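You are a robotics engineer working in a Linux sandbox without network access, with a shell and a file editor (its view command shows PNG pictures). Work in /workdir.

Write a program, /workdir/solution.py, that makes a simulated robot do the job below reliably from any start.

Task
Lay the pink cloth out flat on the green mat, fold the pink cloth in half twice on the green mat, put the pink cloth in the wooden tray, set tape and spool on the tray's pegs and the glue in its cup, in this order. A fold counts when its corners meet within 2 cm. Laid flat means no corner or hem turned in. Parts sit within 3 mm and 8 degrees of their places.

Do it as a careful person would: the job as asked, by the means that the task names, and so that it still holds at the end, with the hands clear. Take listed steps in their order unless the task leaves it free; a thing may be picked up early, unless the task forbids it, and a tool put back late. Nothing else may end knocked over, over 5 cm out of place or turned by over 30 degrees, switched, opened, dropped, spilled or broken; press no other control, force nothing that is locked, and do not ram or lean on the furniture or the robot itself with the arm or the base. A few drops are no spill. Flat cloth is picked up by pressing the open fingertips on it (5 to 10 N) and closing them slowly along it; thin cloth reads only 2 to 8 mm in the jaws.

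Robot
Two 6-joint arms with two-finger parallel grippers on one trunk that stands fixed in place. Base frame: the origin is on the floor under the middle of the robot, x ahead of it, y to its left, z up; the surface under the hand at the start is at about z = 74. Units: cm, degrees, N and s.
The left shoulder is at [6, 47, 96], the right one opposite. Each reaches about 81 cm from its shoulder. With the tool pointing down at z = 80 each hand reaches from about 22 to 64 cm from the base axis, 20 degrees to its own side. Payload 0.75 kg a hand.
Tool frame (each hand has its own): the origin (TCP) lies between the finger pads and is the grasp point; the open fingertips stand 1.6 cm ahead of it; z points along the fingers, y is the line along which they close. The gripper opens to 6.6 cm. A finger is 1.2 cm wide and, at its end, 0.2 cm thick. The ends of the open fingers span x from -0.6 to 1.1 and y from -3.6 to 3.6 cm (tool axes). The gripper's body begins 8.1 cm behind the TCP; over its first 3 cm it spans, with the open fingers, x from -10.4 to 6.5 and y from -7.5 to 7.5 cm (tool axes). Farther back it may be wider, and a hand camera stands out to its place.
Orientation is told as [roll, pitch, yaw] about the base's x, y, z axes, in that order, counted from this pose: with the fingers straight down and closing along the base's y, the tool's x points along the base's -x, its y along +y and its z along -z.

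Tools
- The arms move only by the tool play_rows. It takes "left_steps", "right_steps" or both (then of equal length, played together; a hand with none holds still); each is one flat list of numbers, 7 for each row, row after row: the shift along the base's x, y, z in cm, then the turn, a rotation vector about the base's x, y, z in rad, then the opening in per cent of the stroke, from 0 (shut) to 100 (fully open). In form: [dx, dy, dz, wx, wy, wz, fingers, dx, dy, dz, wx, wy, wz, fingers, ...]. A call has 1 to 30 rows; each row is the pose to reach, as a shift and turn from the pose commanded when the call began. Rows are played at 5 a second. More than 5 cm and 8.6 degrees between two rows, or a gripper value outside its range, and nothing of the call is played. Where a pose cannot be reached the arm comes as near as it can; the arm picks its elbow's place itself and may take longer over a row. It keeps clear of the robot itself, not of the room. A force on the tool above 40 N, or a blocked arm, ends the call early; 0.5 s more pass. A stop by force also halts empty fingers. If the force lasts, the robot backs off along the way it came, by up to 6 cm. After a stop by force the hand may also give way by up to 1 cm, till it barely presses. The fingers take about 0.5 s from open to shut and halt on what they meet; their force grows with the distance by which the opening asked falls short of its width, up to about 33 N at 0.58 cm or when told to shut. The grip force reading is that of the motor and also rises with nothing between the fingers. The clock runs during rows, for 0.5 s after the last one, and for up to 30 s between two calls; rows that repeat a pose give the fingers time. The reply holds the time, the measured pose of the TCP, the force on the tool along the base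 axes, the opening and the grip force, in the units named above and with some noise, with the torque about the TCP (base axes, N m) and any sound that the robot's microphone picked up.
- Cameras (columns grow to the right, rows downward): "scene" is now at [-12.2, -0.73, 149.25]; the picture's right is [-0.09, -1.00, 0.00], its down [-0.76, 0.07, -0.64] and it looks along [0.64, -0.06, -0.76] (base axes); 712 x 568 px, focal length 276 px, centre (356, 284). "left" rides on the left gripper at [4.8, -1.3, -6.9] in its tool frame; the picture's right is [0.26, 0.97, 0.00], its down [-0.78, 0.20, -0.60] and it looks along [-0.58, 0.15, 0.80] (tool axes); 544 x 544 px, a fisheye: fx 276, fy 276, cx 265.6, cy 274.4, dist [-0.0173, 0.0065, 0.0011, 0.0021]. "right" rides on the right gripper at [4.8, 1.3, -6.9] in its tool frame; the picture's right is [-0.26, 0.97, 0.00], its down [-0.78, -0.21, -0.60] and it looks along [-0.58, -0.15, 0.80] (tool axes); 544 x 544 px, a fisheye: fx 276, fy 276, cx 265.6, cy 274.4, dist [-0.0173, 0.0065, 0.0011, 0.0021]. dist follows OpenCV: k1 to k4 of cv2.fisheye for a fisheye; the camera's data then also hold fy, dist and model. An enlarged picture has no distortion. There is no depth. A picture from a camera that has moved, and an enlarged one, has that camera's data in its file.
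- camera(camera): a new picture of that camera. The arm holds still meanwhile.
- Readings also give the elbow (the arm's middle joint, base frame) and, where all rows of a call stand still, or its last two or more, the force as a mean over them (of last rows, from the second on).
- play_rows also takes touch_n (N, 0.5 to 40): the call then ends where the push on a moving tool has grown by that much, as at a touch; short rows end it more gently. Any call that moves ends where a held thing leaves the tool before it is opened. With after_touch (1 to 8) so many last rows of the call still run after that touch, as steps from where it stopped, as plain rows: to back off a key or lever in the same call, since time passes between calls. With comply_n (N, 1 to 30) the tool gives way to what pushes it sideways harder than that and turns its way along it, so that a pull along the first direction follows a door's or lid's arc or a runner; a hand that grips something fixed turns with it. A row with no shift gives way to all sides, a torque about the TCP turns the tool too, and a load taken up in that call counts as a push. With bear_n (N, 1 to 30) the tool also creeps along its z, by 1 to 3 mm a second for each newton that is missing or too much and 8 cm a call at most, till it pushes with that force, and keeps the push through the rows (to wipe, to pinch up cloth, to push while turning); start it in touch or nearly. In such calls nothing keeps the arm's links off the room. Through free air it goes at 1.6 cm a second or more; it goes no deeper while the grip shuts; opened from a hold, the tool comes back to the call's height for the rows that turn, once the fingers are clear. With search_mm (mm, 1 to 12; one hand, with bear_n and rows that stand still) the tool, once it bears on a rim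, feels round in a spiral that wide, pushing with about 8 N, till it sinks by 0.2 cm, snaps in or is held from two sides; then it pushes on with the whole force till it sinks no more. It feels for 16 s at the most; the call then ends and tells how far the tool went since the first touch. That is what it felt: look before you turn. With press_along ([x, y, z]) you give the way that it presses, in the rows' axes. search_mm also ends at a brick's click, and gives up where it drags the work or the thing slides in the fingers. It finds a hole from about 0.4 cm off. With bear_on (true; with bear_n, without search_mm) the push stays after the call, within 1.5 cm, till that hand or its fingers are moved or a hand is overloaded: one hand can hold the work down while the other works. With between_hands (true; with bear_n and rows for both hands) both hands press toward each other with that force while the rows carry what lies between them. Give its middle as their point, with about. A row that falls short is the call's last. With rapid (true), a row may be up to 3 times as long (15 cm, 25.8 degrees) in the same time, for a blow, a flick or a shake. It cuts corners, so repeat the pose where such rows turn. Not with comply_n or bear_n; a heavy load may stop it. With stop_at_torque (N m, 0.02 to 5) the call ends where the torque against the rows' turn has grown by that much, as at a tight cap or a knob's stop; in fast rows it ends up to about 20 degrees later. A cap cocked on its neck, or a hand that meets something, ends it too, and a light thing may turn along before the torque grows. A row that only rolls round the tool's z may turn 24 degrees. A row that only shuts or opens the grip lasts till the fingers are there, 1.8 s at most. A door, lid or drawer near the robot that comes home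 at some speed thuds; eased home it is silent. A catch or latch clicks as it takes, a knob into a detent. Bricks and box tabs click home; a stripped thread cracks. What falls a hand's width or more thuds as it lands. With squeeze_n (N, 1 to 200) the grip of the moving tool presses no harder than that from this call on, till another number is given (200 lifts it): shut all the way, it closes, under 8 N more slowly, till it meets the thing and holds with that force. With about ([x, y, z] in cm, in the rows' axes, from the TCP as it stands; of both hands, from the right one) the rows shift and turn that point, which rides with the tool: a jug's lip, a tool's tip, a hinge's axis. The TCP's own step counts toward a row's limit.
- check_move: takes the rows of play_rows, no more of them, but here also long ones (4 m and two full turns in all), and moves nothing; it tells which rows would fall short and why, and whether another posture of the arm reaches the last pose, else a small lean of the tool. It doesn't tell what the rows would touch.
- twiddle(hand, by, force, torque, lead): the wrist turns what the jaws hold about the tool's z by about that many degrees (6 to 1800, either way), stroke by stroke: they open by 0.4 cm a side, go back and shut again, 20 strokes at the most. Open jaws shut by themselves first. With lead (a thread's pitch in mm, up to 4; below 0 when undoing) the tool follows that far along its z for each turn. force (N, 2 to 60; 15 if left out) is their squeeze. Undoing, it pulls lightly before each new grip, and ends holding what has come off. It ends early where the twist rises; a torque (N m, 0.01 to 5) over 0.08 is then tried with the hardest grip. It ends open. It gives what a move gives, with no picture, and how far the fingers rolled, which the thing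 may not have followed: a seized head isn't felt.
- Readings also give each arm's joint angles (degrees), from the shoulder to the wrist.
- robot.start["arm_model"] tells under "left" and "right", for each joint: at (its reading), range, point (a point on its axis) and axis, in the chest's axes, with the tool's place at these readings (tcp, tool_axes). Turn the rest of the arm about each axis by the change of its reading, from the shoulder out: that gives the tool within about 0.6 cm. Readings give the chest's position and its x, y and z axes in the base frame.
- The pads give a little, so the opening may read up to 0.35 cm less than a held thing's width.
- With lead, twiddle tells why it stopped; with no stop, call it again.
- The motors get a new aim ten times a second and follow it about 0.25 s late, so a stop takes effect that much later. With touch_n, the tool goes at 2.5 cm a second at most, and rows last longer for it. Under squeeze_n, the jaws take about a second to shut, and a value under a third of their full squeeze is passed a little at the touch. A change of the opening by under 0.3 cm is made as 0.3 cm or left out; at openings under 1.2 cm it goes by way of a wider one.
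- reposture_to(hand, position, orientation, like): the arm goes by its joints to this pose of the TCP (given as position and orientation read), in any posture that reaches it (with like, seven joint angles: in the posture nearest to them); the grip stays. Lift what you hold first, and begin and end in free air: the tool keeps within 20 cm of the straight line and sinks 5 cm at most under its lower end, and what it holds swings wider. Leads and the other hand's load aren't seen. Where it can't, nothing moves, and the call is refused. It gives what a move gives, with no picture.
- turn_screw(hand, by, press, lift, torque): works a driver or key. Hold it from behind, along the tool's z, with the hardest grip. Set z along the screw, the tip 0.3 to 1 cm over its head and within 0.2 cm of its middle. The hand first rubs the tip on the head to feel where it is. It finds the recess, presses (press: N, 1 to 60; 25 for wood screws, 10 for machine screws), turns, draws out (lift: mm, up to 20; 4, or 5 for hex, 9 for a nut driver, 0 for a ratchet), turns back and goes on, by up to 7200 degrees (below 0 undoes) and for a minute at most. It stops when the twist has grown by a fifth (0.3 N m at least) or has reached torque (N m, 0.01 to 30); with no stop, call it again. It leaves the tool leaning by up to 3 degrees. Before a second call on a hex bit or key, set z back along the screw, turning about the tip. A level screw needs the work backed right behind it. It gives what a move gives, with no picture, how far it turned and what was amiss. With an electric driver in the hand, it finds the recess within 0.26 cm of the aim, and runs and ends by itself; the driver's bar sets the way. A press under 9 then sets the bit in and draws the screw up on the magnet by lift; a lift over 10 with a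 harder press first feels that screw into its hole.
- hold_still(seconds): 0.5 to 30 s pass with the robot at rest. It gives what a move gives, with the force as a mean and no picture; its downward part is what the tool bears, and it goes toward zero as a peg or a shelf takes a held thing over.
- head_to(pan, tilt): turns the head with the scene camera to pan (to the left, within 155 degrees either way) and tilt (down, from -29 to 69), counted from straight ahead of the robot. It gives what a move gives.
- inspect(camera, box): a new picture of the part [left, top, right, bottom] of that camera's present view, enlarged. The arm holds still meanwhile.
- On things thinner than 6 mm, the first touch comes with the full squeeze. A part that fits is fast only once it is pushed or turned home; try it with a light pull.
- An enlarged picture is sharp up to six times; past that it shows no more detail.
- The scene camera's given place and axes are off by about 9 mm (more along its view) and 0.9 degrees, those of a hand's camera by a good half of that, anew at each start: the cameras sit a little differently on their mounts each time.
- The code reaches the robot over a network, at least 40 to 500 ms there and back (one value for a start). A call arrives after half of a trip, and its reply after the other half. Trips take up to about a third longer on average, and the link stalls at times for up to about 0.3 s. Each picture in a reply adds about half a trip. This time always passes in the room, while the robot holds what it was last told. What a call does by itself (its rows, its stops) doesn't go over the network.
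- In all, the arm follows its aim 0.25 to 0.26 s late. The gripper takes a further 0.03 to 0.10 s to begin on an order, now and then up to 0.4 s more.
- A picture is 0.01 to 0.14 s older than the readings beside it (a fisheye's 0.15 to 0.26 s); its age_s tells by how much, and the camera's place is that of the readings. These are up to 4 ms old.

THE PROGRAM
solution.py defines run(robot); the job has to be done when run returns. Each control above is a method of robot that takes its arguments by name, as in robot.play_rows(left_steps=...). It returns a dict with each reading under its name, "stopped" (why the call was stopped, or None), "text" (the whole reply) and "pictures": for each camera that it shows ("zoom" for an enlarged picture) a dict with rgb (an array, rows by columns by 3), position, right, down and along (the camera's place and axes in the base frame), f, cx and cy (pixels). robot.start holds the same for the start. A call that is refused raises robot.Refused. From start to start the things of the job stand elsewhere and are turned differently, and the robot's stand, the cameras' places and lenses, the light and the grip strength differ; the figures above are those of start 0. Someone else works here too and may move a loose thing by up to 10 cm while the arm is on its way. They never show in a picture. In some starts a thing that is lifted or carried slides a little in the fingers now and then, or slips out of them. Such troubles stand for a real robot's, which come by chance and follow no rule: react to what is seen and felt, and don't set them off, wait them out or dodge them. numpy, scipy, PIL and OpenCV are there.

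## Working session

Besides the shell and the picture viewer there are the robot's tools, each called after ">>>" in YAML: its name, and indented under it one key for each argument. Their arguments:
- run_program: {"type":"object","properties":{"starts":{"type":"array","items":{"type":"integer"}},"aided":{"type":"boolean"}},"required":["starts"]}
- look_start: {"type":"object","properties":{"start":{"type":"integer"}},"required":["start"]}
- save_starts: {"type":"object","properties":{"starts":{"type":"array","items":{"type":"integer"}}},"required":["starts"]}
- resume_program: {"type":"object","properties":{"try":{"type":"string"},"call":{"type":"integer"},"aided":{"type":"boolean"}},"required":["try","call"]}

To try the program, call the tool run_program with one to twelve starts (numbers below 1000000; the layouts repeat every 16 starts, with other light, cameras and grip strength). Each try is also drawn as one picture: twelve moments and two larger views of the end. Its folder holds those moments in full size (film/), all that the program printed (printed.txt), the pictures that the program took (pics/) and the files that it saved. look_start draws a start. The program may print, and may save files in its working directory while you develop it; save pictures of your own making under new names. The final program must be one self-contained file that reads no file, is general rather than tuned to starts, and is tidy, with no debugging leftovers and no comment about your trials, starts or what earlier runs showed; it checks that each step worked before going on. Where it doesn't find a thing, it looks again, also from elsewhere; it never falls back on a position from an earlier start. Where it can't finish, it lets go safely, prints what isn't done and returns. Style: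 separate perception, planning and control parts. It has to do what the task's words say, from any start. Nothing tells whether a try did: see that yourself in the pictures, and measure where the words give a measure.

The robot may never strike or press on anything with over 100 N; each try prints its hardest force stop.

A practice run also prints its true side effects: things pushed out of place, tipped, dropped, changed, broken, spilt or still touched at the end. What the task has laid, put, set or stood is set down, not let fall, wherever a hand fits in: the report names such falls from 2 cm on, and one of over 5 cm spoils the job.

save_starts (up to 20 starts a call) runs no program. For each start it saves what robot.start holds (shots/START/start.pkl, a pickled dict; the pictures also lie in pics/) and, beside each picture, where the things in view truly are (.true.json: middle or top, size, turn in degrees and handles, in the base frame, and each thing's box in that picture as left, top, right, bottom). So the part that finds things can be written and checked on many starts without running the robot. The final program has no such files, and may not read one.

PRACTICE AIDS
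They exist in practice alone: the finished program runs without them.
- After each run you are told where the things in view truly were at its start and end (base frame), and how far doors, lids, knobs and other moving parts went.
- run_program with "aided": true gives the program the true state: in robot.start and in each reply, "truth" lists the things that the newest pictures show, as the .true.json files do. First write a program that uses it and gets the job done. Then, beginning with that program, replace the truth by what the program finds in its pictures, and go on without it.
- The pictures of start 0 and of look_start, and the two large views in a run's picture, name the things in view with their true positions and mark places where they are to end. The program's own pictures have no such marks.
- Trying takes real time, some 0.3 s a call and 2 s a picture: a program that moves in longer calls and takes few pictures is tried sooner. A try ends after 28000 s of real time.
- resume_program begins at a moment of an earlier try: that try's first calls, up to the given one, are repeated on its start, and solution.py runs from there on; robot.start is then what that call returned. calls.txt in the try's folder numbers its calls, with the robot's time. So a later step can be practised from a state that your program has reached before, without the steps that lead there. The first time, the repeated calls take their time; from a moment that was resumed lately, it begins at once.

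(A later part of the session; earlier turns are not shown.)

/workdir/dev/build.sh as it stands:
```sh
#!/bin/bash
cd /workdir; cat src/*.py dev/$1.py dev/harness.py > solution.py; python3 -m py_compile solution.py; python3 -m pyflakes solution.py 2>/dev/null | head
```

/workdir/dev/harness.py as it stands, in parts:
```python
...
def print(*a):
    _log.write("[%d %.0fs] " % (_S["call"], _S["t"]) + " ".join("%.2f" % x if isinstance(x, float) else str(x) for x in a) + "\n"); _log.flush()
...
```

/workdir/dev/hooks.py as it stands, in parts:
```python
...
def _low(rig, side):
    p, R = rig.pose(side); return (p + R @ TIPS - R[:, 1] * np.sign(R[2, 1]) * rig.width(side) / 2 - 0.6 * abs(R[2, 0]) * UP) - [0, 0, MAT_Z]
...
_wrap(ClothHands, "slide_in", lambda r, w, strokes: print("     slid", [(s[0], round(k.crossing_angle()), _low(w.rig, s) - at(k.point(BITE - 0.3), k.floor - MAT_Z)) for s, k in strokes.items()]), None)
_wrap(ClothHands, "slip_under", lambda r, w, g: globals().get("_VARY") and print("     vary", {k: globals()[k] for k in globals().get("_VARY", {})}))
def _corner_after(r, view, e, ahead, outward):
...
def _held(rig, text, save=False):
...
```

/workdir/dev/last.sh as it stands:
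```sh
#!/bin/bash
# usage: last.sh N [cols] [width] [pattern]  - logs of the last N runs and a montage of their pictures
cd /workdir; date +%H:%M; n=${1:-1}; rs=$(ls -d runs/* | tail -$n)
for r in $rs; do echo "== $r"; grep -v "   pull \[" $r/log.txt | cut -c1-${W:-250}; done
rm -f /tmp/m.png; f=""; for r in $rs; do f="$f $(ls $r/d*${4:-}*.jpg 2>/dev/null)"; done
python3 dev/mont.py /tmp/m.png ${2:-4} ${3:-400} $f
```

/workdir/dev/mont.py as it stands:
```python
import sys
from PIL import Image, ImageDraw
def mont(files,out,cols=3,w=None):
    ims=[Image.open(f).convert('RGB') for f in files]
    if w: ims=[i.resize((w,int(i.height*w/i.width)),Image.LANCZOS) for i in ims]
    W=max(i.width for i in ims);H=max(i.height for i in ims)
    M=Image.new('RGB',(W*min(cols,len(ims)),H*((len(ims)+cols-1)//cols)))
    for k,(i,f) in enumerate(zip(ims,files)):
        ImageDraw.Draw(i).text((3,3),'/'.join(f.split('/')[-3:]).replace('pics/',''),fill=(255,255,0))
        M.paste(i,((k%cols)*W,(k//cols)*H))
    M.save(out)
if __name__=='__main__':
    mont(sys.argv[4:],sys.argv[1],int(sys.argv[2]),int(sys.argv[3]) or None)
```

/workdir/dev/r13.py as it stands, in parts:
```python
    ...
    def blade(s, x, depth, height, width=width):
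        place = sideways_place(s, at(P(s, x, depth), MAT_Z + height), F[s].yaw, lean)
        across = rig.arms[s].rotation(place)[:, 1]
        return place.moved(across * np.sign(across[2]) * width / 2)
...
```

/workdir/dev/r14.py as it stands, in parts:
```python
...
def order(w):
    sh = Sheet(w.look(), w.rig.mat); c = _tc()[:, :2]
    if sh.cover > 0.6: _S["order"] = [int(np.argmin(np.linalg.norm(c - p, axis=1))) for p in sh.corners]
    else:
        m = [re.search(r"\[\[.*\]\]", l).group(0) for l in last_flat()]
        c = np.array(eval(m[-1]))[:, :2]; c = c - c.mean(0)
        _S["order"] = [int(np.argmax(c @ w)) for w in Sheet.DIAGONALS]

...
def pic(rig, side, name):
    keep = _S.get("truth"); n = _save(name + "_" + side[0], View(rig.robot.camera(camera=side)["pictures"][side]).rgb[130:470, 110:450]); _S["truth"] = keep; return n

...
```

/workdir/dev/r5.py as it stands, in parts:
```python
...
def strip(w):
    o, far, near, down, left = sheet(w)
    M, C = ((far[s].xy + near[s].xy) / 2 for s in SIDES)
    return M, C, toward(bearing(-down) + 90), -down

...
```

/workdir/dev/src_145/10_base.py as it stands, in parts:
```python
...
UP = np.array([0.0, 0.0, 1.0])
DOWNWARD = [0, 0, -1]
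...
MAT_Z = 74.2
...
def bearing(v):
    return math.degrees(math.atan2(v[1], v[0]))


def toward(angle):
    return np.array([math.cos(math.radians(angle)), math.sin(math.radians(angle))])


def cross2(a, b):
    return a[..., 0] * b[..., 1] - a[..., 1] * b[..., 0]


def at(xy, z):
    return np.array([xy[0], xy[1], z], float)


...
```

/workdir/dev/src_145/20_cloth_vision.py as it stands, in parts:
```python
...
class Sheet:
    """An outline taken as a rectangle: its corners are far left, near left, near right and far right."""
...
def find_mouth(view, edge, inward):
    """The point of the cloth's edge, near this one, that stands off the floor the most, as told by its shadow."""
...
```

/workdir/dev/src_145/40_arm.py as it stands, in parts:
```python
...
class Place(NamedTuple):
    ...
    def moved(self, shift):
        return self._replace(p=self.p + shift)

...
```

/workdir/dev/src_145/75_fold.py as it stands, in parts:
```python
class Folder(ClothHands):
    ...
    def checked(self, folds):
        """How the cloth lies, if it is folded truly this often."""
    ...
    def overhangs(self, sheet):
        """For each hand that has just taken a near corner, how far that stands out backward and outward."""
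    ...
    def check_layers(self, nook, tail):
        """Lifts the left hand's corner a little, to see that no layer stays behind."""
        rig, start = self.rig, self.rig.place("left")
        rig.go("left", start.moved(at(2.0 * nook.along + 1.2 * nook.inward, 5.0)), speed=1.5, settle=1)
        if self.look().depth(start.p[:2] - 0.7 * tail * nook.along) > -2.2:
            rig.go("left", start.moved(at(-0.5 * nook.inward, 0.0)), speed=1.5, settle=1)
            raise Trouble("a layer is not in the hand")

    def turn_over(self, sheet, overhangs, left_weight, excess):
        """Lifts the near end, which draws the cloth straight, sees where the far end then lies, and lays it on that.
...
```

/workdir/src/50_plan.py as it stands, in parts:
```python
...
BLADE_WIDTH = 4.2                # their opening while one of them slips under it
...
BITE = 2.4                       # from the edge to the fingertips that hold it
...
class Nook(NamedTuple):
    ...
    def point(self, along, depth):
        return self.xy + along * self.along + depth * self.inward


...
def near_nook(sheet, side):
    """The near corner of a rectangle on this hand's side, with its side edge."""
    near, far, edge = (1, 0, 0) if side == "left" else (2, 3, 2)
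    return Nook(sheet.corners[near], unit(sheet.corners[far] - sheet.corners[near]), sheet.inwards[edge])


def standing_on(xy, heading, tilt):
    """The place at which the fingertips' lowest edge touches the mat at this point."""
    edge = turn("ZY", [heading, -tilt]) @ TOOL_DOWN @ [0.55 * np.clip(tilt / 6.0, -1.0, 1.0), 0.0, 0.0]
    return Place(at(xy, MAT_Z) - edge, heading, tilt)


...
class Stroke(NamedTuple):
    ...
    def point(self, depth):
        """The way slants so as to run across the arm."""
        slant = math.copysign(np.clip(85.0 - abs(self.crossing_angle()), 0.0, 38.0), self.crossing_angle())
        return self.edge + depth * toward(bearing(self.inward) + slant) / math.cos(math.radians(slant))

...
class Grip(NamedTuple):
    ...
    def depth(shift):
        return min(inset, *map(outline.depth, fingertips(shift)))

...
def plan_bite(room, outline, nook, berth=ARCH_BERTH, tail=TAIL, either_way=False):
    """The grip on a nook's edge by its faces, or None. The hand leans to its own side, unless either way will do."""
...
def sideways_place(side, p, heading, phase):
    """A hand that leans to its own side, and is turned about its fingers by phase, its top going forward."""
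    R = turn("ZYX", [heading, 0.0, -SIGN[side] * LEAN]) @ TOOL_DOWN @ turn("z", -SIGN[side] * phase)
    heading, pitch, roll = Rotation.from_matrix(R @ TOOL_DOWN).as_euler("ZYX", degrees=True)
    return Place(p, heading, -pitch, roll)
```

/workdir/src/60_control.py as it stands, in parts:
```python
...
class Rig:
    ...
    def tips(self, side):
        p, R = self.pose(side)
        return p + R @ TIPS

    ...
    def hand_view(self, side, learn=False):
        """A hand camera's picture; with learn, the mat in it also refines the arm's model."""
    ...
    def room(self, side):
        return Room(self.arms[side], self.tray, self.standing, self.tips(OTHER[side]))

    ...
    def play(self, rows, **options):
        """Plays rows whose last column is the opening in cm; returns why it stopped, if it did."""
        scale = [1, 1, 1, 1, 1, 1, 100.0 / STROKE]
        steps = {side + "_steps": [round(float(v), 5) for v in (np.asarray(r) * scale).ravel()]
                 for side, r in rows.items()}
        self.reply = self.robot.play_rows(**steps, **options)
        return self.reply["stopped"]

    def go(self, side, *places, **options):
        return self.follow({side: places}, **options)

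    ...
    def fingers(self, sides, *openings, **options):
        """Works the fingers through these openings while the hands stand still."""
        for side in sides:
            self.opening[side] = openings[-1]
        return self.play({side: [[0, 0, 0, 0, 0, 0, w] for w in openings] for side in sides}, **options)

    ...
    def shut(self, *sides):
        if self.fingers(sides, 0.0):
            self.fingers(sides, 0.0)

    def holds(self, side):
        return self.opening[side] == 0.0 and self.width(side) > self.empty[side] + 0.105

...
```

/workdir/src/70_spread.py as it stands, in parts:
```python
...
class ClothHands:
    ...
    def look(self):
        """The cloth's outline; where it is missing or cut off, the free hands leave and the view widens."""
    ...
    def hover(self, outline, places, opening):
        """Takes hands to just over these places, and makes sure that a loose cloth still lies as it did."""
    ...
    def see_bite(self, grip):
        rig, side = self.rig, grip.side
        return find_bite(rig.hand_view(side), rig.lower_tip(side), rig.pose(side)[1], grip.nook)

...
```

```bash
cd /workdir; dev/last.sh 1 5 360
```

```text
09:43
== runs/151_start2
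[1 305s] 145 exp_new(F) 09:41:41
[2 305s]   look d001_scene.jpg cover 0.48 [[65.7, 2.1, 74.4], [65.5, 2.2, 74.3], [31.1, 5.8, 74.3], [31.6, 5.5, 74.4]] 0.48
[3 305s]   look d002_scene.jpg cover 0.48 [[65.7, 2.1, 74.4], [65.5, 2.2, 74.3], [31.1, 5.8, 74.3], [31.6, 5.5, 74.4]] 0.48
[7 317s]    STOP stopped in row 20 (left hand): the held thing left the tool; the commanded pose is now the measured one
[12 325s]      mouth d004_mouth.jpg aside -0.1 depth 0.5
[14 330s]      slid [('l', -42, array([ 0.05, -0.18,  0.66]))]
[14 330s] Traceback (most recent call last):
  File "solution.py", line 2614, in run
    try: _run(_Robot(robot))
         ~~~~^^^^^^^^^^^^^^^
  File "solution.py", line 2262, in run
    exec(cmd, globals(), dict(rig=rig, F=Folder(rig), S=Stower(rig)))
    ~~~~^^^^^^^^^^^^^^^^^^^^^^^^^^^^^^^^^^^^^^^^^^^^^^^^^^^^^^^^^^^^^
  File "<string>", line 1, in <module>
  File "solution.py", line 2526, in exp_new
    if not all([open_corner(F, strip, grips[s], **k) for s in sides]) or not fold: return
                ~~~~~~~~~~~^^^^^^^^^^^^^^^^^^^^^^^^^
  File "solution.py", line 2520, in open_corner
    r = F.shut_at_corner(grip, F.slip_under([grip], lead)[side]); print("  open corner", r, rig.width(side)); _held(rig, "shut")
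                               ~~~~~~~~~~~~^^^^^^^^^^^^^^
  File "solution.py", line 2567, in g
    if after: after(r, *a, **k)
              ~~~~~^^^^^^^^^^^^
TypeError: <lambda>() takes 3 positional arguments but 4 were given

[14 330s] real time 58
```

View /tmp/m.png

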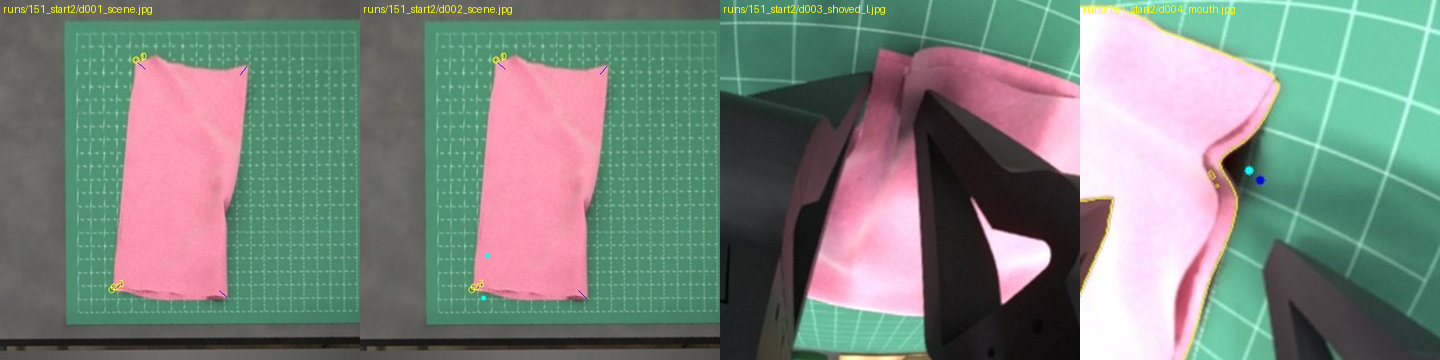

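```bash
cd /workdir; sed -i 's/"slip_under", lambda r, w, g:/"slip_under", lambda r, w, *g:/' dev/hooks.py; echo "145 exp_new(F, lead=0.3)" > dev/queue
```

```text
(no output)
```

>>> resume_program:
  try: "145_start2"
  call: 151
  aided: true

```text
start 2: the program ran to its end; ended at 360 s after 35 calls; force stops 0; side effects: kit cloth is still touched; picture: runs/152_start2/film.png
truly, at the start (base frame, cm): pink cloth middle [48.4, 31.3, 76.6], its own corners [[42.0, 41.1, 74.6], [41.3, 31.9, 75.2], [39.2, 21.7, 75.8], [56.8, 34.5, 74.1]], 26% lying open; green mat top [49.0, -10.0, 74.2], turned -90.0 degrees; wooden tray top [56.0, -47.0, 74.5], turned -90.0 degrees; narrow green tape roll middle [30.1, -37.9, 74.8], turned 178.0 degrees; copper wire spool middle [27.9, -45.9, 76.0], turned -173.0 degrees; small white glue bottle middle [29.2, -61.4, 78.7], turned -124.0 degrees; wooden tray middle [51.5, -47.0, 75.7], turned -90.0 degrees
truly, at the end (base frame, cm): pink cloth middle [46.6, -3.9, 74.5], its own corners [[64.5, 2.6, 74.4], [64.5, 2.8, 74.3], [29.9, 5.6, 74.3], [30.1, 5.5, 74.4]], 48% lying open; green mat top [49.0, -10.0, 74.2], turned -90.0 degrees; narrow green tape roll middle [30.1, -37.9, 74.8], turned 178.0 degrees; copper wire spool middle [27.9, -45.9, 76.0], turned -173.0 degrees; small white glue bottle middle [29.2, -61.4, 78.7], turned -124.0 degrees; wooden tray middle [51.5, -47.0, 75.7], turned -90.0 degrees
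```

```bash
cd /workdir; dev/last.sh 1 5 360
```

```text
09:45
== runs/152_start2
[1 305s] 145 exp_new(F, lead=0.3) 09:43:28
[2 305s]   look d001_scene.jpg cover 0.48 [[65.7, 2.1, 74.4], [65.5, 2.2, 74.3], [31.1, 5.8, 74.3], [31.6, 5.5, 74.4]] 0.48
[3 305s]   look d002_scene.jpg cover 0.48 [[65.7, 2.1, 74.4], [65.5, 2.2, 74.3], [31.1, 5.8, 74.3], [31.6, 5.5, 74.4]] 0.48
[11 324s]      mouth d004_mouth.jpg aside -1.8 depth 0.4
[13 329s]      slid [('l', -40, array([ 0.06, -0.  ,  0.48]))]
[14 329s]      bite left d005_bite.jpg cover 0.1 tail 2.7 true tail 2.6 out 0.1 z 0.1 tipz 0.48 want 2.30
[16 331s]      bite left d006_bite.jpg cover 0.1 tail 2.5 true tail 2.4 out 0.2 z 0.1 tipz 0.45 want 2.30
[18 333s]   open corner False 0.00
[19 333s]   HELD shut  corner-tips [-1.7  1.5 -1. ] [ 32.2  46.4 -28.2] tips [31.   2.9  1.1] [ 32.3 -42.7  28.3] far [29.2  4.7  0. ] [64.4  3.9  0. ] [0.0, 0.0]
[27 350s]      mouth d008_mouth.jpg aside -0.0 depth -1.0
[29 355s]      slid [('r', 31, array([-0.01,  0.04,  0.52]))]
[30 355s]      bite right d009_bite.jpg cover 0.1 tail 3.9 true tail 4.2 out -14.4 z 0.1 tipz 0.52 want 2.00
[32 357s]      bite right d010_bite.jpg cover 0.1 tail 2.3 true tail 2.3 out -14.1 z 0.1 tipz 0.60 want 2.00
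[34 360s]   open corner True 0.22
[35 360s]   HELD shut  corner-tips [-1.   3.3 -0.8] [-0.8  3.2 -0.7] tips [30.8  3.1  0.8] [30.6 -8.1  1. ] far [64.4  3.6  0. ] [64.4  3.4  0.1] [0.0, 0.22]
[35 360s] 09:45:25
[35 360s] real time 118
```

View /tmp/m.png

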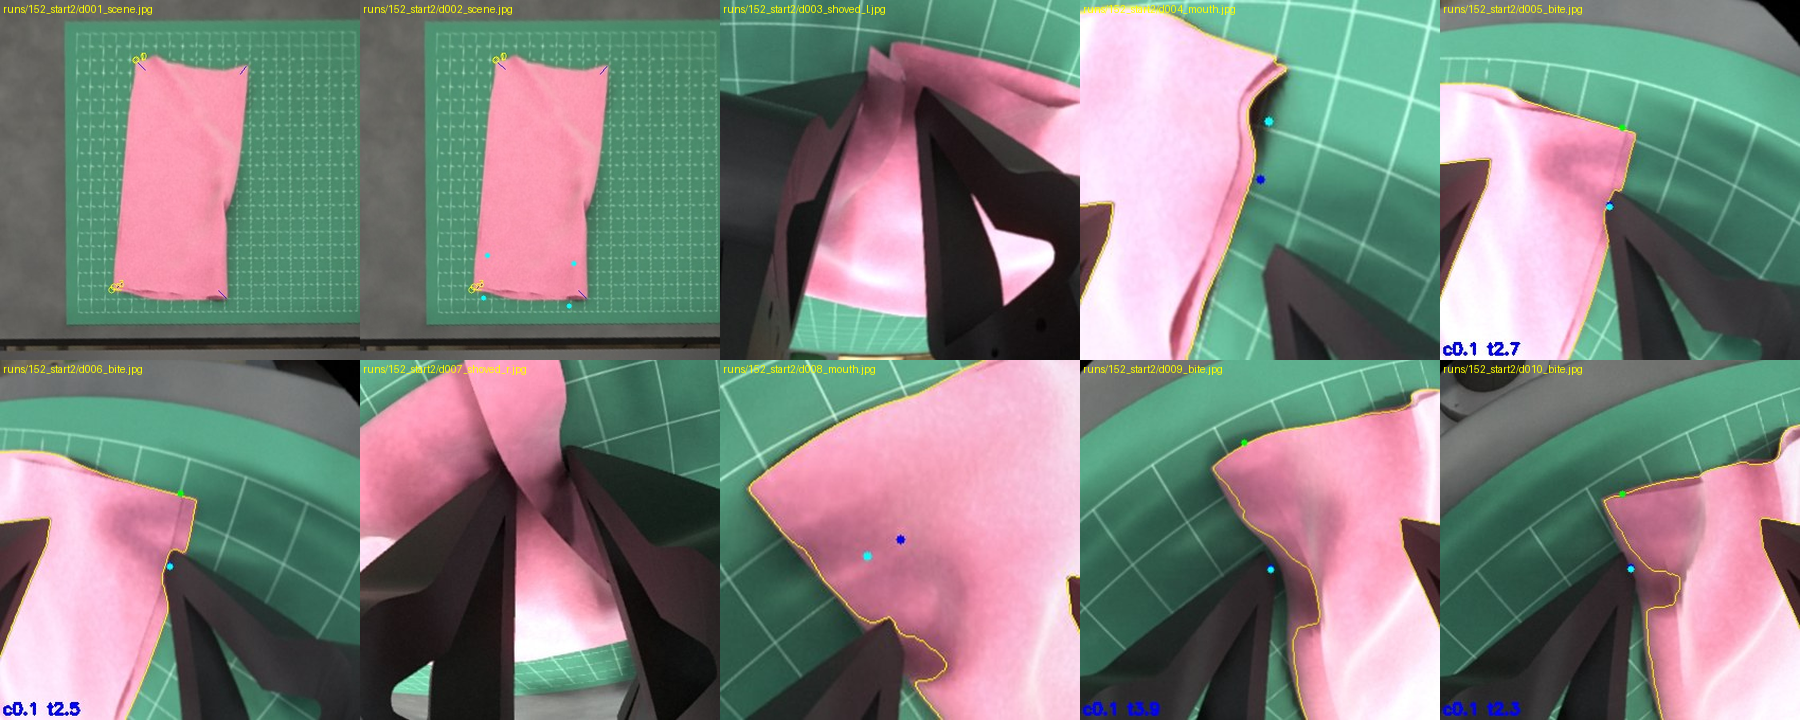

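```bash
cd /workdir; cat >> dev/r14.py <<'E'

def shove2(F, outline, side, edge, way, heading, depth, opening, tilt=0.0, roll=2.5, out=1.1):
    rig, width = F.rig, depth + out
    stand = standing_on(edge + (depth - width / 2 - outline.depth(edge)) * way, heading, tilt)._replace(roll=math.copysign(roll, cross2(toward(heading), way)))
    F.hover(outline, {side: stand}, width)
    rig.go(side, stand.moved(0.6 * UP), speed=1.2, settle=1); print("   stand miss", rig.tips(side) - stand.p)
    closing = np.linspace(width, opening, 1 + math.ceil((width - opening) / 0.9))
    rows = [[*np.multiply(way, (width - w) / 2), 0, 0, 0, 0, w] for w in (*[width] * 10, *closing, opening, opening)]
    rig.opening[side] = opening
    if rig.play({side: rows}, bear_n=6.0, press_along=DOWNWARD, **({"bear_on": True} if opening else {})): rig.fingers([side], opening, opening)
    print("   shoved", pic(rig, side, "shoved"), rig.tips(side) - stand.p, rig.width(side))

def exp_held(F, inset=5.5, base=5.4, end=3.3, tilt=40.0, high=0.45, deep=2.6, tail=2.2, fold=True):
    rig = F.rig; order(F); strip = Sheet(F.look(), rig.mat); nook = near_nook(strip, "left")
    grip = plan_bite(rig.room("left"), strip.outline, nook)
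    shove2(F, strip.outline, "right", nook.point(0.0, inset), nook.along, bearing(-nook.inward), base, end, tilt)
    along = (rig.tips("right")[:2] - nook.xy) @ nook.along
    def place(depth, height, width=BLADE_WIDTH, a=along): return grip.blade.place(nook.point(a, depth), height, width)
    rig.go("left", place(-7.0, 7.0), place(-3.5, 2.5), place(-2.0, high + 0.3), opening=BLADE_WIDTH, speed=2.5, settle=2)
    find_mouth(rig.hand_view("left"), at(nook.point(along, 0.3), MAT_Z), nook.inward); _held(rig, "arch", True)
    rig.go("left", place(-1.2, high), place(BITE, high), speed=0.8, settle=1); print("   low", _low(rig, "left") - at(nook.point(along, BITE), 0))
    F.see_bite(grip)
    rig.go("left", *[place(BITE, 0.8, w) for w in (2.0, 1.0)], opening=2.0, speed=0.8); rig.shut("left")
    rig.go("right", rig.place("right").moved(at(2.0 * nook.inward, 3.0)), speed=1.5)
    _held(rig, "shut", True)
    if not fold or not rig.holds("left"): return
    rn = near_nook(strip, "right")
    shove2(F, strip.outline, "right", rn.point(tail, 0.0), rn.inward, bearing(rn.along), deep, 0.0, 0.0, 4.0, 1.3)
    rig.go("right", rig.place("right").moved(1.0 * UP), sideways_place("right", at(rig.tips("right"), MAT_Z + 1.3), bearing(rn.along), 0.0), speed=1.0, may_stop=True)
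    o = F.overhangs(strip)
    if not rig.holds("right"): return
    F.check_layers(nook, o[0][0])
    F.turn_over(strip, o, 0.95, (0.6, 0.0)); F.checked(2)
E
echo "145 exp_held(F)" > dev/queue; dev/build.sh r14
```

```text
(no output)
```

>>> resume_program:
  try: "145_start2"
  call: 151
  aided: true

```text
start 2: the program ran to its end; ended at 348 s after 24 calls; force stops 0; side effects: kit cloth is still touched; picture: runs/153_start2/film.png
truly, at the start (base frame, cm): pink cloth middle [48.4, 31.3, 76.6], its own corners [[42.0, 41.1, 74.6], [41.3, 31.9, 75.2], [39.2, 21.7, 75.8], [56.8, 34.5, 74.1]], 26% lying open; green mat top [49.0, -10.0, 74.2], turned -90.0 degrees; wooden tray top [56.0, -47.0, 74.5], turned -90.0 degrees; narrow green tape roll middle [30.1, -37.9, 74.8], turned 178.0 degrees; copper wire spool middle [27.9, -45.9, 76.0], turned -173.0 degrees; small white glue bottle middle [29.2, -61.4, 78.7], turned -124.0 degrees; wooden tray middle [51.5, -47.0, 75.7], turned -90.0 degrees
truly, at the end (base frame, cm): pink cloth middle [47.4, -4.0, 74.6], its own corners [[65.3, 2.3, 74.4], [65.2, 2.4, 74.3], [31.1, 3.6, 74.2], [32.2, 4.6, 75.9]], 47% lying open; green mat top [49.0, -10.0, 74.2], turned -90.0 degrees; narrow green tape roll middle [30.1, -37.9, 74.8], turned 178.0 degrees; copper wire spool middle [27.9, -45.9, 76.0], turned -173.0 degrees; small white glue bottle middle [29.2, -61.4, 78.7], turned -124.0 degrees; wooden tray middle [51.5, -47.0, 75.7], turned -90.0 degrees
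```

```bash
cd /workdir; dev/last.sh 1 5 360
```

```text
09:49
== runs/153_start2
[1 305s] 145 exp_held(F) 09:47:35
[2 305s]   look d001_scene.jpg cover 0.48 [[65.7, 2.1, 74.4], [65.5, 2.2, 74.3], [31.1, 5.8, 74.3], [31.6, 5.5, 74.4]] 0.48
[3 305s]   look d002_scene.jpg cover 0.48 [[65.7, 2.1, 74.4], [65.5, 2.2, 74.3], [31.1, 5.8, 74.3], [31.6, 5.5, 74.4]] 0.48
[6 312s]    stand miss [0.69 0.19 0.69]
[8 317s]    shoved d003_shoved_r.jpg [ 2.22  0.52 -0.02] 3.25
[10 322s]      mouth d004_mouth.jpg aside 0.0 depth 0.5
[11 322s]   HELD arch d005_arch.jpg corner-tips [-2.2 -2.4 -0.5] [-0.5 -2.8  1. ] tips [34.1  7.3  1.8] [34.3  1.9  0.2] far [65.1  3.2  0. ] [65.2  3.1  0.1] [4.24, 3.28]
[12 325s]    low [0.5  0.11 0.31]
[13 325s]      bite left d006_bite.jpg cover 0.1 tail 1.2 true tail 2.8 out 0.9 z 1.5 tipz 0.31 want 2.30
[17 333s]   HELD shut d007_shut.jpg corner-tips [-2.5  0.8 -0.9] [-1.5  1.6  1. ] tips [33.6  3.5  0.9] [33.7 -0.6  2.3] far [65.1  3.2  0. ] [65.2  3.1  0.1] [0.27, 3.26]
[19 341s]    stand miss [ 0.2  -0.23  0.36]
[21 345s]    shoved d008_shoved_r.jpg [ 0.66  1.29 -0.01] 0.78
[22 347s]    STOP stopped in row 4 (right hand): the held thing left the tool; the commanded pose is now the measured one
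[23 347s]   overhangs [array([2.46, 1.61]), array([2.64, 1.47])]
[24 347s]   HELD shut d009_shut.jpg corner-tips [-2.5  0.8 -0.8] [-1.4  1.8  0.9] tips [33.5  3.6  0.7] [31.9 -8.3  0.6] far [65.1  3.2  0. ] [65.2  3.1  0.1] [0.27, 0.0]
[24 347s] 09:49:23
[24 347s] real time 110
```

View /tmp/m.png

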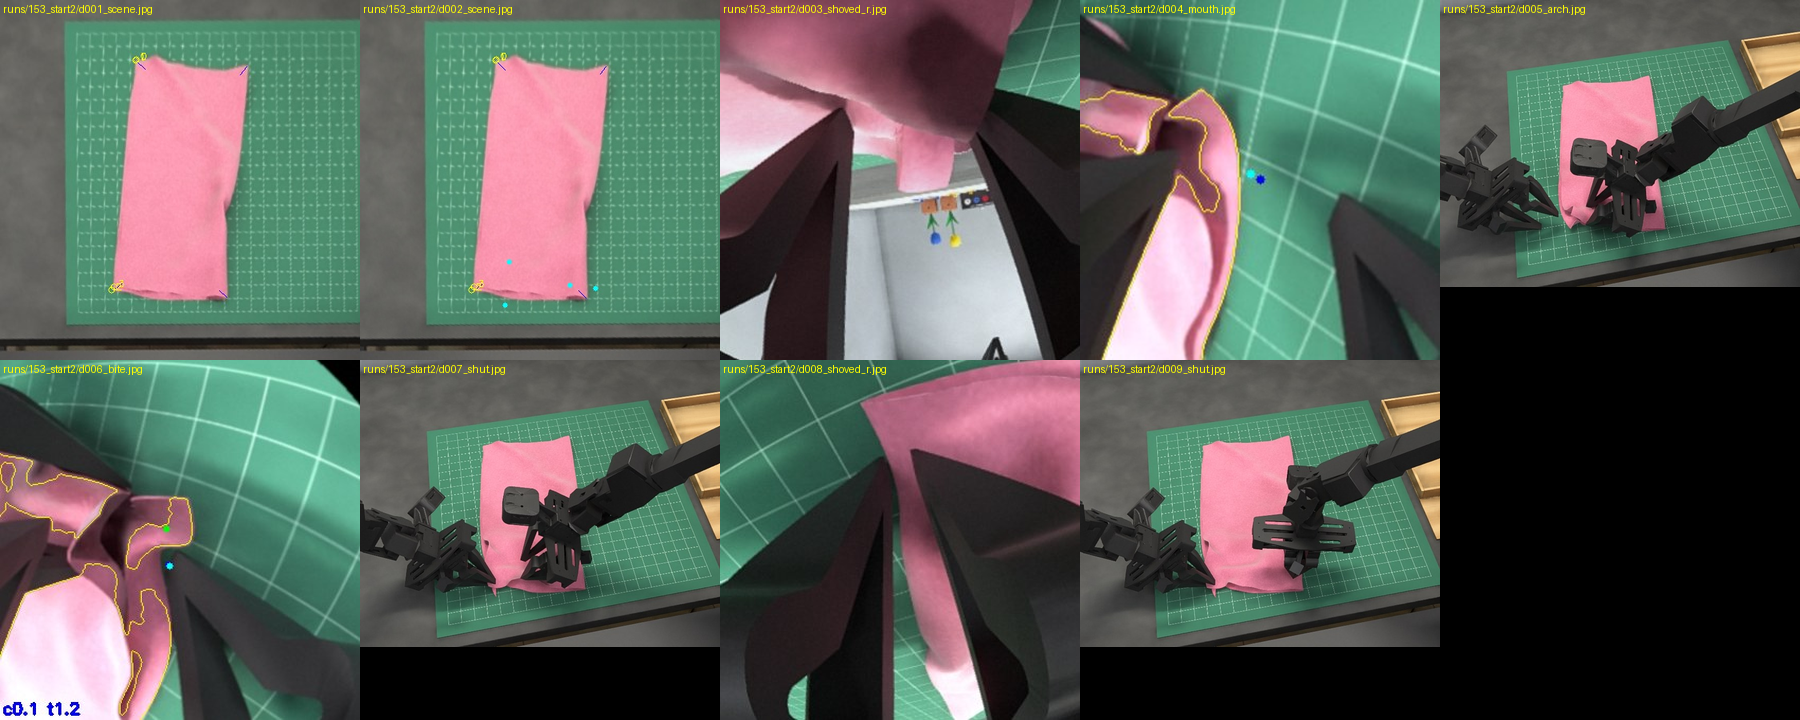

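```bash
cd /workdir; for r in runs/1[0-4]*; do h=$(head -1 $r/log.txt 2>/dev/null | cut -c1-120); case "$h" in *"("*")"*) case "$h" in *calibrated*) ;; *) echo "$r $h"; grep -h "HELD mouth\|HELD arched" $r/log.txt | cut -c1-150;; esac;; esac; done | tail -90; grep -h "layers depth" runs/14*/log.txt
```

```text
runs/118_start8 [20 26s] SURVEY Frame(origin=array([ 54.91, -47.11]), yaw=np.float64(-0.6069915799684357)) [('tape', array([-9.05, -1.73
runs/118_start9 [20 27s] SURVEY Frame(origin=array([ 50.57, -41.7 ]), yaw=np.float64(0.1873687898615199)) [('tape', array([-9.06, -0.05]
runs/119_start10 [20 28s] SURVEY Frame(origin=array([ 55.07, -45.43]), yaw=np.float64(-0.047412582613073184)) [('tape', array([-9.69,  0.
runs/119_start11 [20 31s] SURVEY Frame(origin=array([ 51.52, -42.9 ]), yaw=np.float64(-0.42094707318379526)) [('tape', array([-9.14, -0.5
runs/119_start12 [20 27s] SURVEY Frame(origin=array([ 55.86, -46.83]), yaw=np.float64(-0.4575560602045374)) [('tape', array([-8.95, -0.73
runs/119_start13 [20 25s] SURVEY Frame(origin=array([ 51.73, -41.61]), yaw=np.float64(0.37540272196414953)) [('tape', array([-9.83,  0.57
runs/119_start14 [20 28s] SURVEY Frame(origin=array([ 55.56, -46.96]), yaw=np.float64(-0.26104360513258873)) [('tape', array([-9.33, -0.6
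runs/119_start15 [20 31s] SURVEY Frame(origin=array([ 51.3 , -40.85]), yaw=np.float64(0.7738751314620596)) [('tape', array([-8.75,  0.92]
runs/119_start4 [20 24s] SURVEY Frame(origin=array([ 50.21, -41.72]), yaw=np.float64(-0.13802623273269848)) [('tape', array([-8.63,  1.1
runs/119_start5 [20 29s] SURVEY Frame(origin=array([ 50.69, -41.11]), yaw=np.float64(0.29835723316286844)) [('tape', array([-9.24, -2.51
runs/119_start6 [20 29s] SURVEY Frame(origin=array([ 57.36, -45.07]), yaw=np.float64(1.077202200179222)) [('tape', array([-7.51, -1.7 ])
runs/119_start7 [20 28s] SURVEY Frame(origin=array([ 56.13, -44.76]), yaw=np.float64(0.5856844057114635)) [('tape', array([-8.76, -0.94]
runs/119_start8 [20 26s] SURVEY Frame(origin=array([ 54.91, -47.12]), yaw=np.float64(-0.6079181864395508)) [('tape', array([-9.05, -1.72
runs/119_start9 [20 27s] SURVEY Frame(origin=array([ 50.57, -41.69]), yaw=np.float64(0.1992610222132108)) [('tape', array([-9.05, -0.05]
runs/120_start8 [1 285s] 119 fold2(F); stow(S) 05:07:17
runs/121_start13 [1 322s] 119 fold2(F); stow(S) 05:21:18
runs/122_start13 [1 322s] 119 arch(F, 1.3) 05:27:45
[9 336s]   HELD arched d003_arched.jpg corner-tips [-2.7  3.6 -0.5] [-2.5  3.4 -0.3] tips [35.7  2.5  0.5] [35.3 -7.4  0.4] far [64.4  3.2  0. ] [62.7
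[12 343s]   HELD mouth  corner-tips [-5.9  6.7 -0.1] [-5.7  0.  -0.4] tips [37.4  6.2  2.1] [ 36.6 -11.    2. ] far [64.6  2.8  0. ] [62.7  4.6  0.1] 
runs/123_start13 [1 322s] 119 arch(F, 2.4, 10.0) 05:29:11
[8 335s]   HELD arched d003_arched.jpg corner-tips [-2.6  3.5 -0.5] [-3.1  3.2  0.1] tips [35.6  2.3  0.5] [35.2 -7.2  0.3] far [64.7  3.3  0. ] [63.6
[11 342s]   HELD mouth  corner-tips [-5.   0.3 -1.9] [-5.7  0.1 -2. ] tips [37.3  6.2  2. ] [ 36.6 -10.9   2. ] far [64.7  3.3  0. ] [63.6  4.1  0.1] 
runs/124_start13 [1 322s] 119 arch(F, 0.0) 05:30:13
[9 340s]   HELD arched d003_arched.jpg corner-tips [-2.6  3.5 -0.2] [-2.6  3.3 -0.1] tips [35.5  2.4  0.5] [35.2 -7.3  0.4] far [63.6  2.8  0. ] [61.9
runs/125_start13 [1 322s] 119 arch(F, 1.3, 6.0, 2.4, 8.0) 05:31:35
[8 334s]   HELD arched d003_arched.jpg corner-tips [-4.2  3.8  1. ] [-5.   3.5  0.8] tips [38.1  2.4  0.4] [37.8 -7.7  0.3] far [64.1  3.7  0. ] [62.9
[11 341s]   HELD mouth  corner-tips [-7.8  6.1 -0.2] [-1.3  7.9 -2.1] tips [39.7  5.9  2.1] [ 39.1 -11.1   1.9] far [64.5  3.4  0. ] [63.1  5.   0.1] 
runs/126_start13 [1 322s] 119 arch(F, 2.4, 6.0, 1.0) 05:33:54
[8 337s]   HELD arched d003_arched.jpg corner-tips [-2.6  2.2 -0.5] [-3.   2.5 -0.4] tips [35.8  3.9  0.5] [35.  -8.8  0.3] far [64.6  3.1  0. ] [63.4
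[11 344s]   HELD mouth  corner-tips [-4.9  0.3 -1.6] [-5.5  0.5 -1.6] tips [37.3  6.3  2. ] [ 36.5 -11.    2. ] far [64.6  3.1  0. ] [63.2  3.9  0.1] 
runs/127_start13 [1 322s] 119 arch(F, 1.4, 6.0, 1.0) 05:35:06
[8 335s]   HELD arched d003_arched.jpg corner-tips [-2.   2.  -0.5] [-2.4  2.4 -0.4] tips [35.7  4.   0.5] [34.9 -8.8  0.3] far [64.8  2.9  0. ] [63.4
[12 343s]   HELD mouth  corner-tips [-4.7  0.3 -1.9] [-5.5  0.4 -2. ] tips [37.2  6.2  2. ] [ 36.3 -11.1   2. ] far [64.8  2.9  0. ] [63.4  3.8  0.1] 
runs/128_start13 [1 322s] 119 arch(F, 1.4, 6.0, 2.0, 7.5) 05:36:12
[8 335s]   HELD arched d003_arched.jpg corner-tips [-4.   3.3  0.4] [-4.7  3.1  0.4] tips [37.6  2.9  0.5] [37.  -7.9  0.3] far [64.   3.2  0. ] [63. 
[12 348s]   HELD mouth  corner-tips [-7.1  0.6 -1.6] [-7.6  0.3 -1.6] tips [39.2  6.   2.1] [ 38.2 -11.1   2. ] far [64.1  3.2  0. ] [63.1  3.9  0.1] 
runs/129_start13 [1 322s] 119 fold2(F); stow(S) 05:39:46
runs/130_start8 [1 285s] 119 fold2(F); stow(S) 05:43:52
runs/131_start13 [1 322s] 119 fold2(F); stow(S) 05:47:46
runs/132_start8 [1 285s] 119 fold2(F); stow(S) 05:51:58
runs/133_start13 [1 397s] 119 exp_scoop(S) 06:00:11
runs/134_start13 [1 397s] 119 exp_arch(S) 06:01:40
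runs/135_start13 [1 397s] 119 exp_cross(S, gap=5.0, y0=-5.5, out=((-5.5,4.0),(-5.5,13.0))) 06:03:59
runs/136_start13 [1 397s] 119 exp_open(S, 5.5) 06:07:37
runs/137_start13 [1 397s] 119 exp_open(S, 8.0, 1.8, inset=2.8) 06:11:39
runs/138_start13 [1 397s] 119 exp_open(S, 6.5, pinch=True, gap=5.0, y0=-6.5, out=((-6.5,4.0),(-6.5,13.0))) 06:15:28
runs/139_start13 [1 378s] 119 exp_corner(S) 06:23:41
runs/140_start13 [1 378s] 119 exp_corner(S, 3.7, far=True) 06:25:43
runs/141_start0 [20 30s] SURVEY Frame(origin=array([ 54.64, -46.09]), yaw=np.float64(-0.04858277096923252)) [('tape', array([-9.42,  0.9
runs/141_start1 [20 25s] SURVEY Frame(origin=array([ 51.52, -40.87]), yaw=np.float64(0.9247348001009726)) [('tape', array([-9.61,  0.21]
runs/141_start12 [20 27s] SURVEY Frame(origin=array([ 55.85, -46.85]), yaw=np.float64(-0.4565659341102467)) [('tape', array([-8.94, -0.72
runs/141_start14 [20 29s] SURVEY Frame(origin=array([ 55.56, -46.96]), yaw=np.float64(-0.2640506441894582)) [('tape', array([-9.33, -0.63
runs/141_start15 [20 31s] SURVEY Frame(origin=array([ 51.31, -40.84]), yaw=np.float64(0.7745047956529629)) [('tape', array([-8.75,  0.92]
runs/141_start2 [20 28s] SURVEY Frame(origin=array([ 56.2 , -45.95]), yaw=np.float64(0.3102649347995066)) [('tape', array([-8.52,  0.84]
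runs/141_start3 [20 30s] SURVEY Frame(origin=array([ 55.82, -45.8 ]), yaw=np.float64(0.9554876236625776)) [('tape', array([-9.75, -0.71]
runs/141_start4 [20 24s] SURVEY Frame(origin=array([ 50.21, -41.72]), yaw=np.float64(-0.14660691477897456)) [('tape', array([-8.63,  1.1
runs/141_start5 [20 29s] SURVEY Frame(origin=array([ 50.7 , -41.12]), yaw=np.float64(0.29362814180049557)) [('tape', array([-9.24, -2.52
runs/141_start6 [20 29s] SURVEY Frame(origin=array([ 57.36, -45.07]), yaw=np.float64(1.0673793444125745)) [('tape', array([-7.51, -1.71]
runs/141_start7 [20 28s] SURVEY Frame(origin=array([ 56.13, -44.76]), yaw=np.float64(0.5937343572347604)) [('tape', array([-8.75, -0.94]
runs/141_start9 [20 27s] SURVEY Frame(origin=array([ 50.57, -41.7 ]), yaw=np.float64(0.1744419171429676)) [('tape', array([-9.06, -0.05]
runs/142_start0 [20 30s] SURVEY Frame(origin=array([ 54.65, -46.08]), yaw=np.float64(-0.04676859270959885)) [('tape', array([-9.42,  0.9
runs/142_start1 [20 25s] SURVEY Frame(origin=array([ 51.52, -40.88]), yaw=np.float64(0.9355926532675091)) [('tape', array([-9.61,  0.22]
runs/142_start10 [20 28s] SURVEY Frame(origin=array([ 55.07, -45.45]), yaw=np.float64(-0.021529695841133567)) [('tape', array([-9.69,  0.
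runs/142_start11 [20 32s] SURVEY Frame(origin=array([ 51.53, -42.91]), yaw=np.float64(-0.42869553465399957)) [('tape', array([-9.12, -0.5
runs/142_start13 [20 26s] SURVEY Frame(origin=array([ 51.73, -41.6 ]), yaw=np.float64(0.3792224756474474)) [('tape', array([-9.83,  0.57]
runs/142_start2 [20 28s] SURVEY Frame(origin=array([ 56.2 , -45.92]), yaw=np.float64(0.3084906114332595)) [('tape', array([-8.52,  0.84]
runs/142_start4 [20 24s] SURVEY Frame(origin=array([ 50.21, -41.71]), yaw=np.float64(-0.13666780781155796)) [('tape', array([-8.63,  1.1
runs/142_start5 [20 29s] SURVEY Frame(origin=array([ 50.69, -41.14]), yaw=np.float64(0.27292602498639446)) [('tape', array([-9.24, -2.52
runs/142_start6 [20 29s] SURVEY Frame(origin=array([ 57.36, -45.07]), yaw=np.float64(1.0794559856178567)) [('tape', array([-8.32, -0.98]
runs/142_start7 [20 28s] SURVEY Frame(origin=array([ 56.12, -44.77]), yaw=np.float64(0.602164242024132)) [('tape', array([-8.75, -0.94])
runs/142_start8 [20 26s] SURVEY Frame(origin=array([ 54.91, -47.12]), yaw=np.float64(-0.6231444859896317)) [('tape', array([-9.05, -1.73
runs/142_start9 [20 27s] SURVEY Frame(origin=array([ 50.57, -41.71]), yaw=np.float64(0.19751992723538983)) [('tape', array([-9.05, -0.05
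runs/143_start2 [1 144s] 141 exp_stretch(rig) 08:13:00
runs/144_start2 [1 144s] 141 exp_stretch2(rig) 08:15:00
runs/145_start0 [20 30s] SURVEY Frame(origin=array([ 54.65, -46.09]), yaw=np.float64(-0.0534541859777802)) [('tape', array([-9.42,  0.96
runs/145_start1 [20 25s] SURVEY Frame(origin=array([ 51.54, -40.86]), yaw=np.float64(0.9564645307941133)) [('tape', array([-9.62,  0.22]
runs/145_start10 [20 29s] SURVEY Frame(origin=array([ 55.07, -45.43]), yaw=np.float64(-0.027304775987419996)) [('tape', array([-9.69,  0.
runs/145_start12 [20 28s] SURVEY Frame(origin=array([ 55.85, -46.83]), yaw=np.float64(-0.4543613340683609)) [('tape', array([-8.94, -0.74
runs/145_start14 [20 29s] SURVEY Frame(origin=array([ 55.56, -46.97]), yaw=np.float64(-0.2726859548444554)) [('tape', array([-9.33, -0.62
runs/145_start15 [20 31s] SURVEY Frame(origin=array([ 51.3 , -40.85]), yaw=np.float64(0.7529890934072644)) [('tape', array([-8.76,  0.91]
runs/145_start2 [20 28s] SURVEY Frame(origin=array([ 56.18, -45.94]), yaw=np.float64(0.301356359715068)) [('tape', array([-8.52,  0.84])
runs/145_start3 [20 29s] SURVEY Frame(origin=array([ 55.78, -45.86]), yaw=np.float64(0.9171896828109809)) [('tape', array([-9.76, -0.71]
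runs/145_start4 [20 24s] SURVEY Frame(origin=array([ 50.21, -41.71]), yaw=np.float64(-0.1407385578197304)) [('tape', array([-8.63,  1.17
runs/145_start5 [20 28s] SURVEY Frame(origin=array([ 50.69, -41.12]), yaw=np.float64(0.27090164319588866)) [('tape', array([-9.24, -2.52
runs/145_start7 [20 28s] SURVEY Frame(origin=array([ 56.13, -44.76]), yaw=np.float64(0.5944531107389266)) [('tape', array([-8.76, -0.94]
runs/145_start9 [20 27s] SURVEY Frame(origin=array([ 50.57, -41.7 ]), yaw=np.float64(0.18346547664573032)) [('tape', array([-9.06, -0.05
runs/146_start2 [1 305s] 145 exp_nip(F) 09:23:15
runs/147_start2 [1 305s] 145 exp_nip(F) 09:23:55
runs/148_start2 [1 305s] 145 exp_help(F) 09:28:16
runs/149_start2 [1 305s] 145 exp_shove(F) 09:31:51
[282 721s]   layers depth -3.98
[292 715s]   layers depth -4.70
[358 861s]   layers depth -0.25
[399 956s]   layers depth 2.85
[178 428s]   layers depth -3.29
[233 556s]   layers depth -4.13
[151 349s]   layers depth -4.38
[227 539s]   layers depth -4.44
[189 363s]   layers depth -4.66
[176 347s]   layers depth -3.35
[343 687s]   layers depth -0.13
[374 732s]   layers depth -2.05
[425 880s]   layers depth 0.32
[458 940s]   layers depth 0.57
[264 542s]   layers depth 0.07
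[28 338s]   layers depth -2.64
[33 348s]   layers depth -0.09
```

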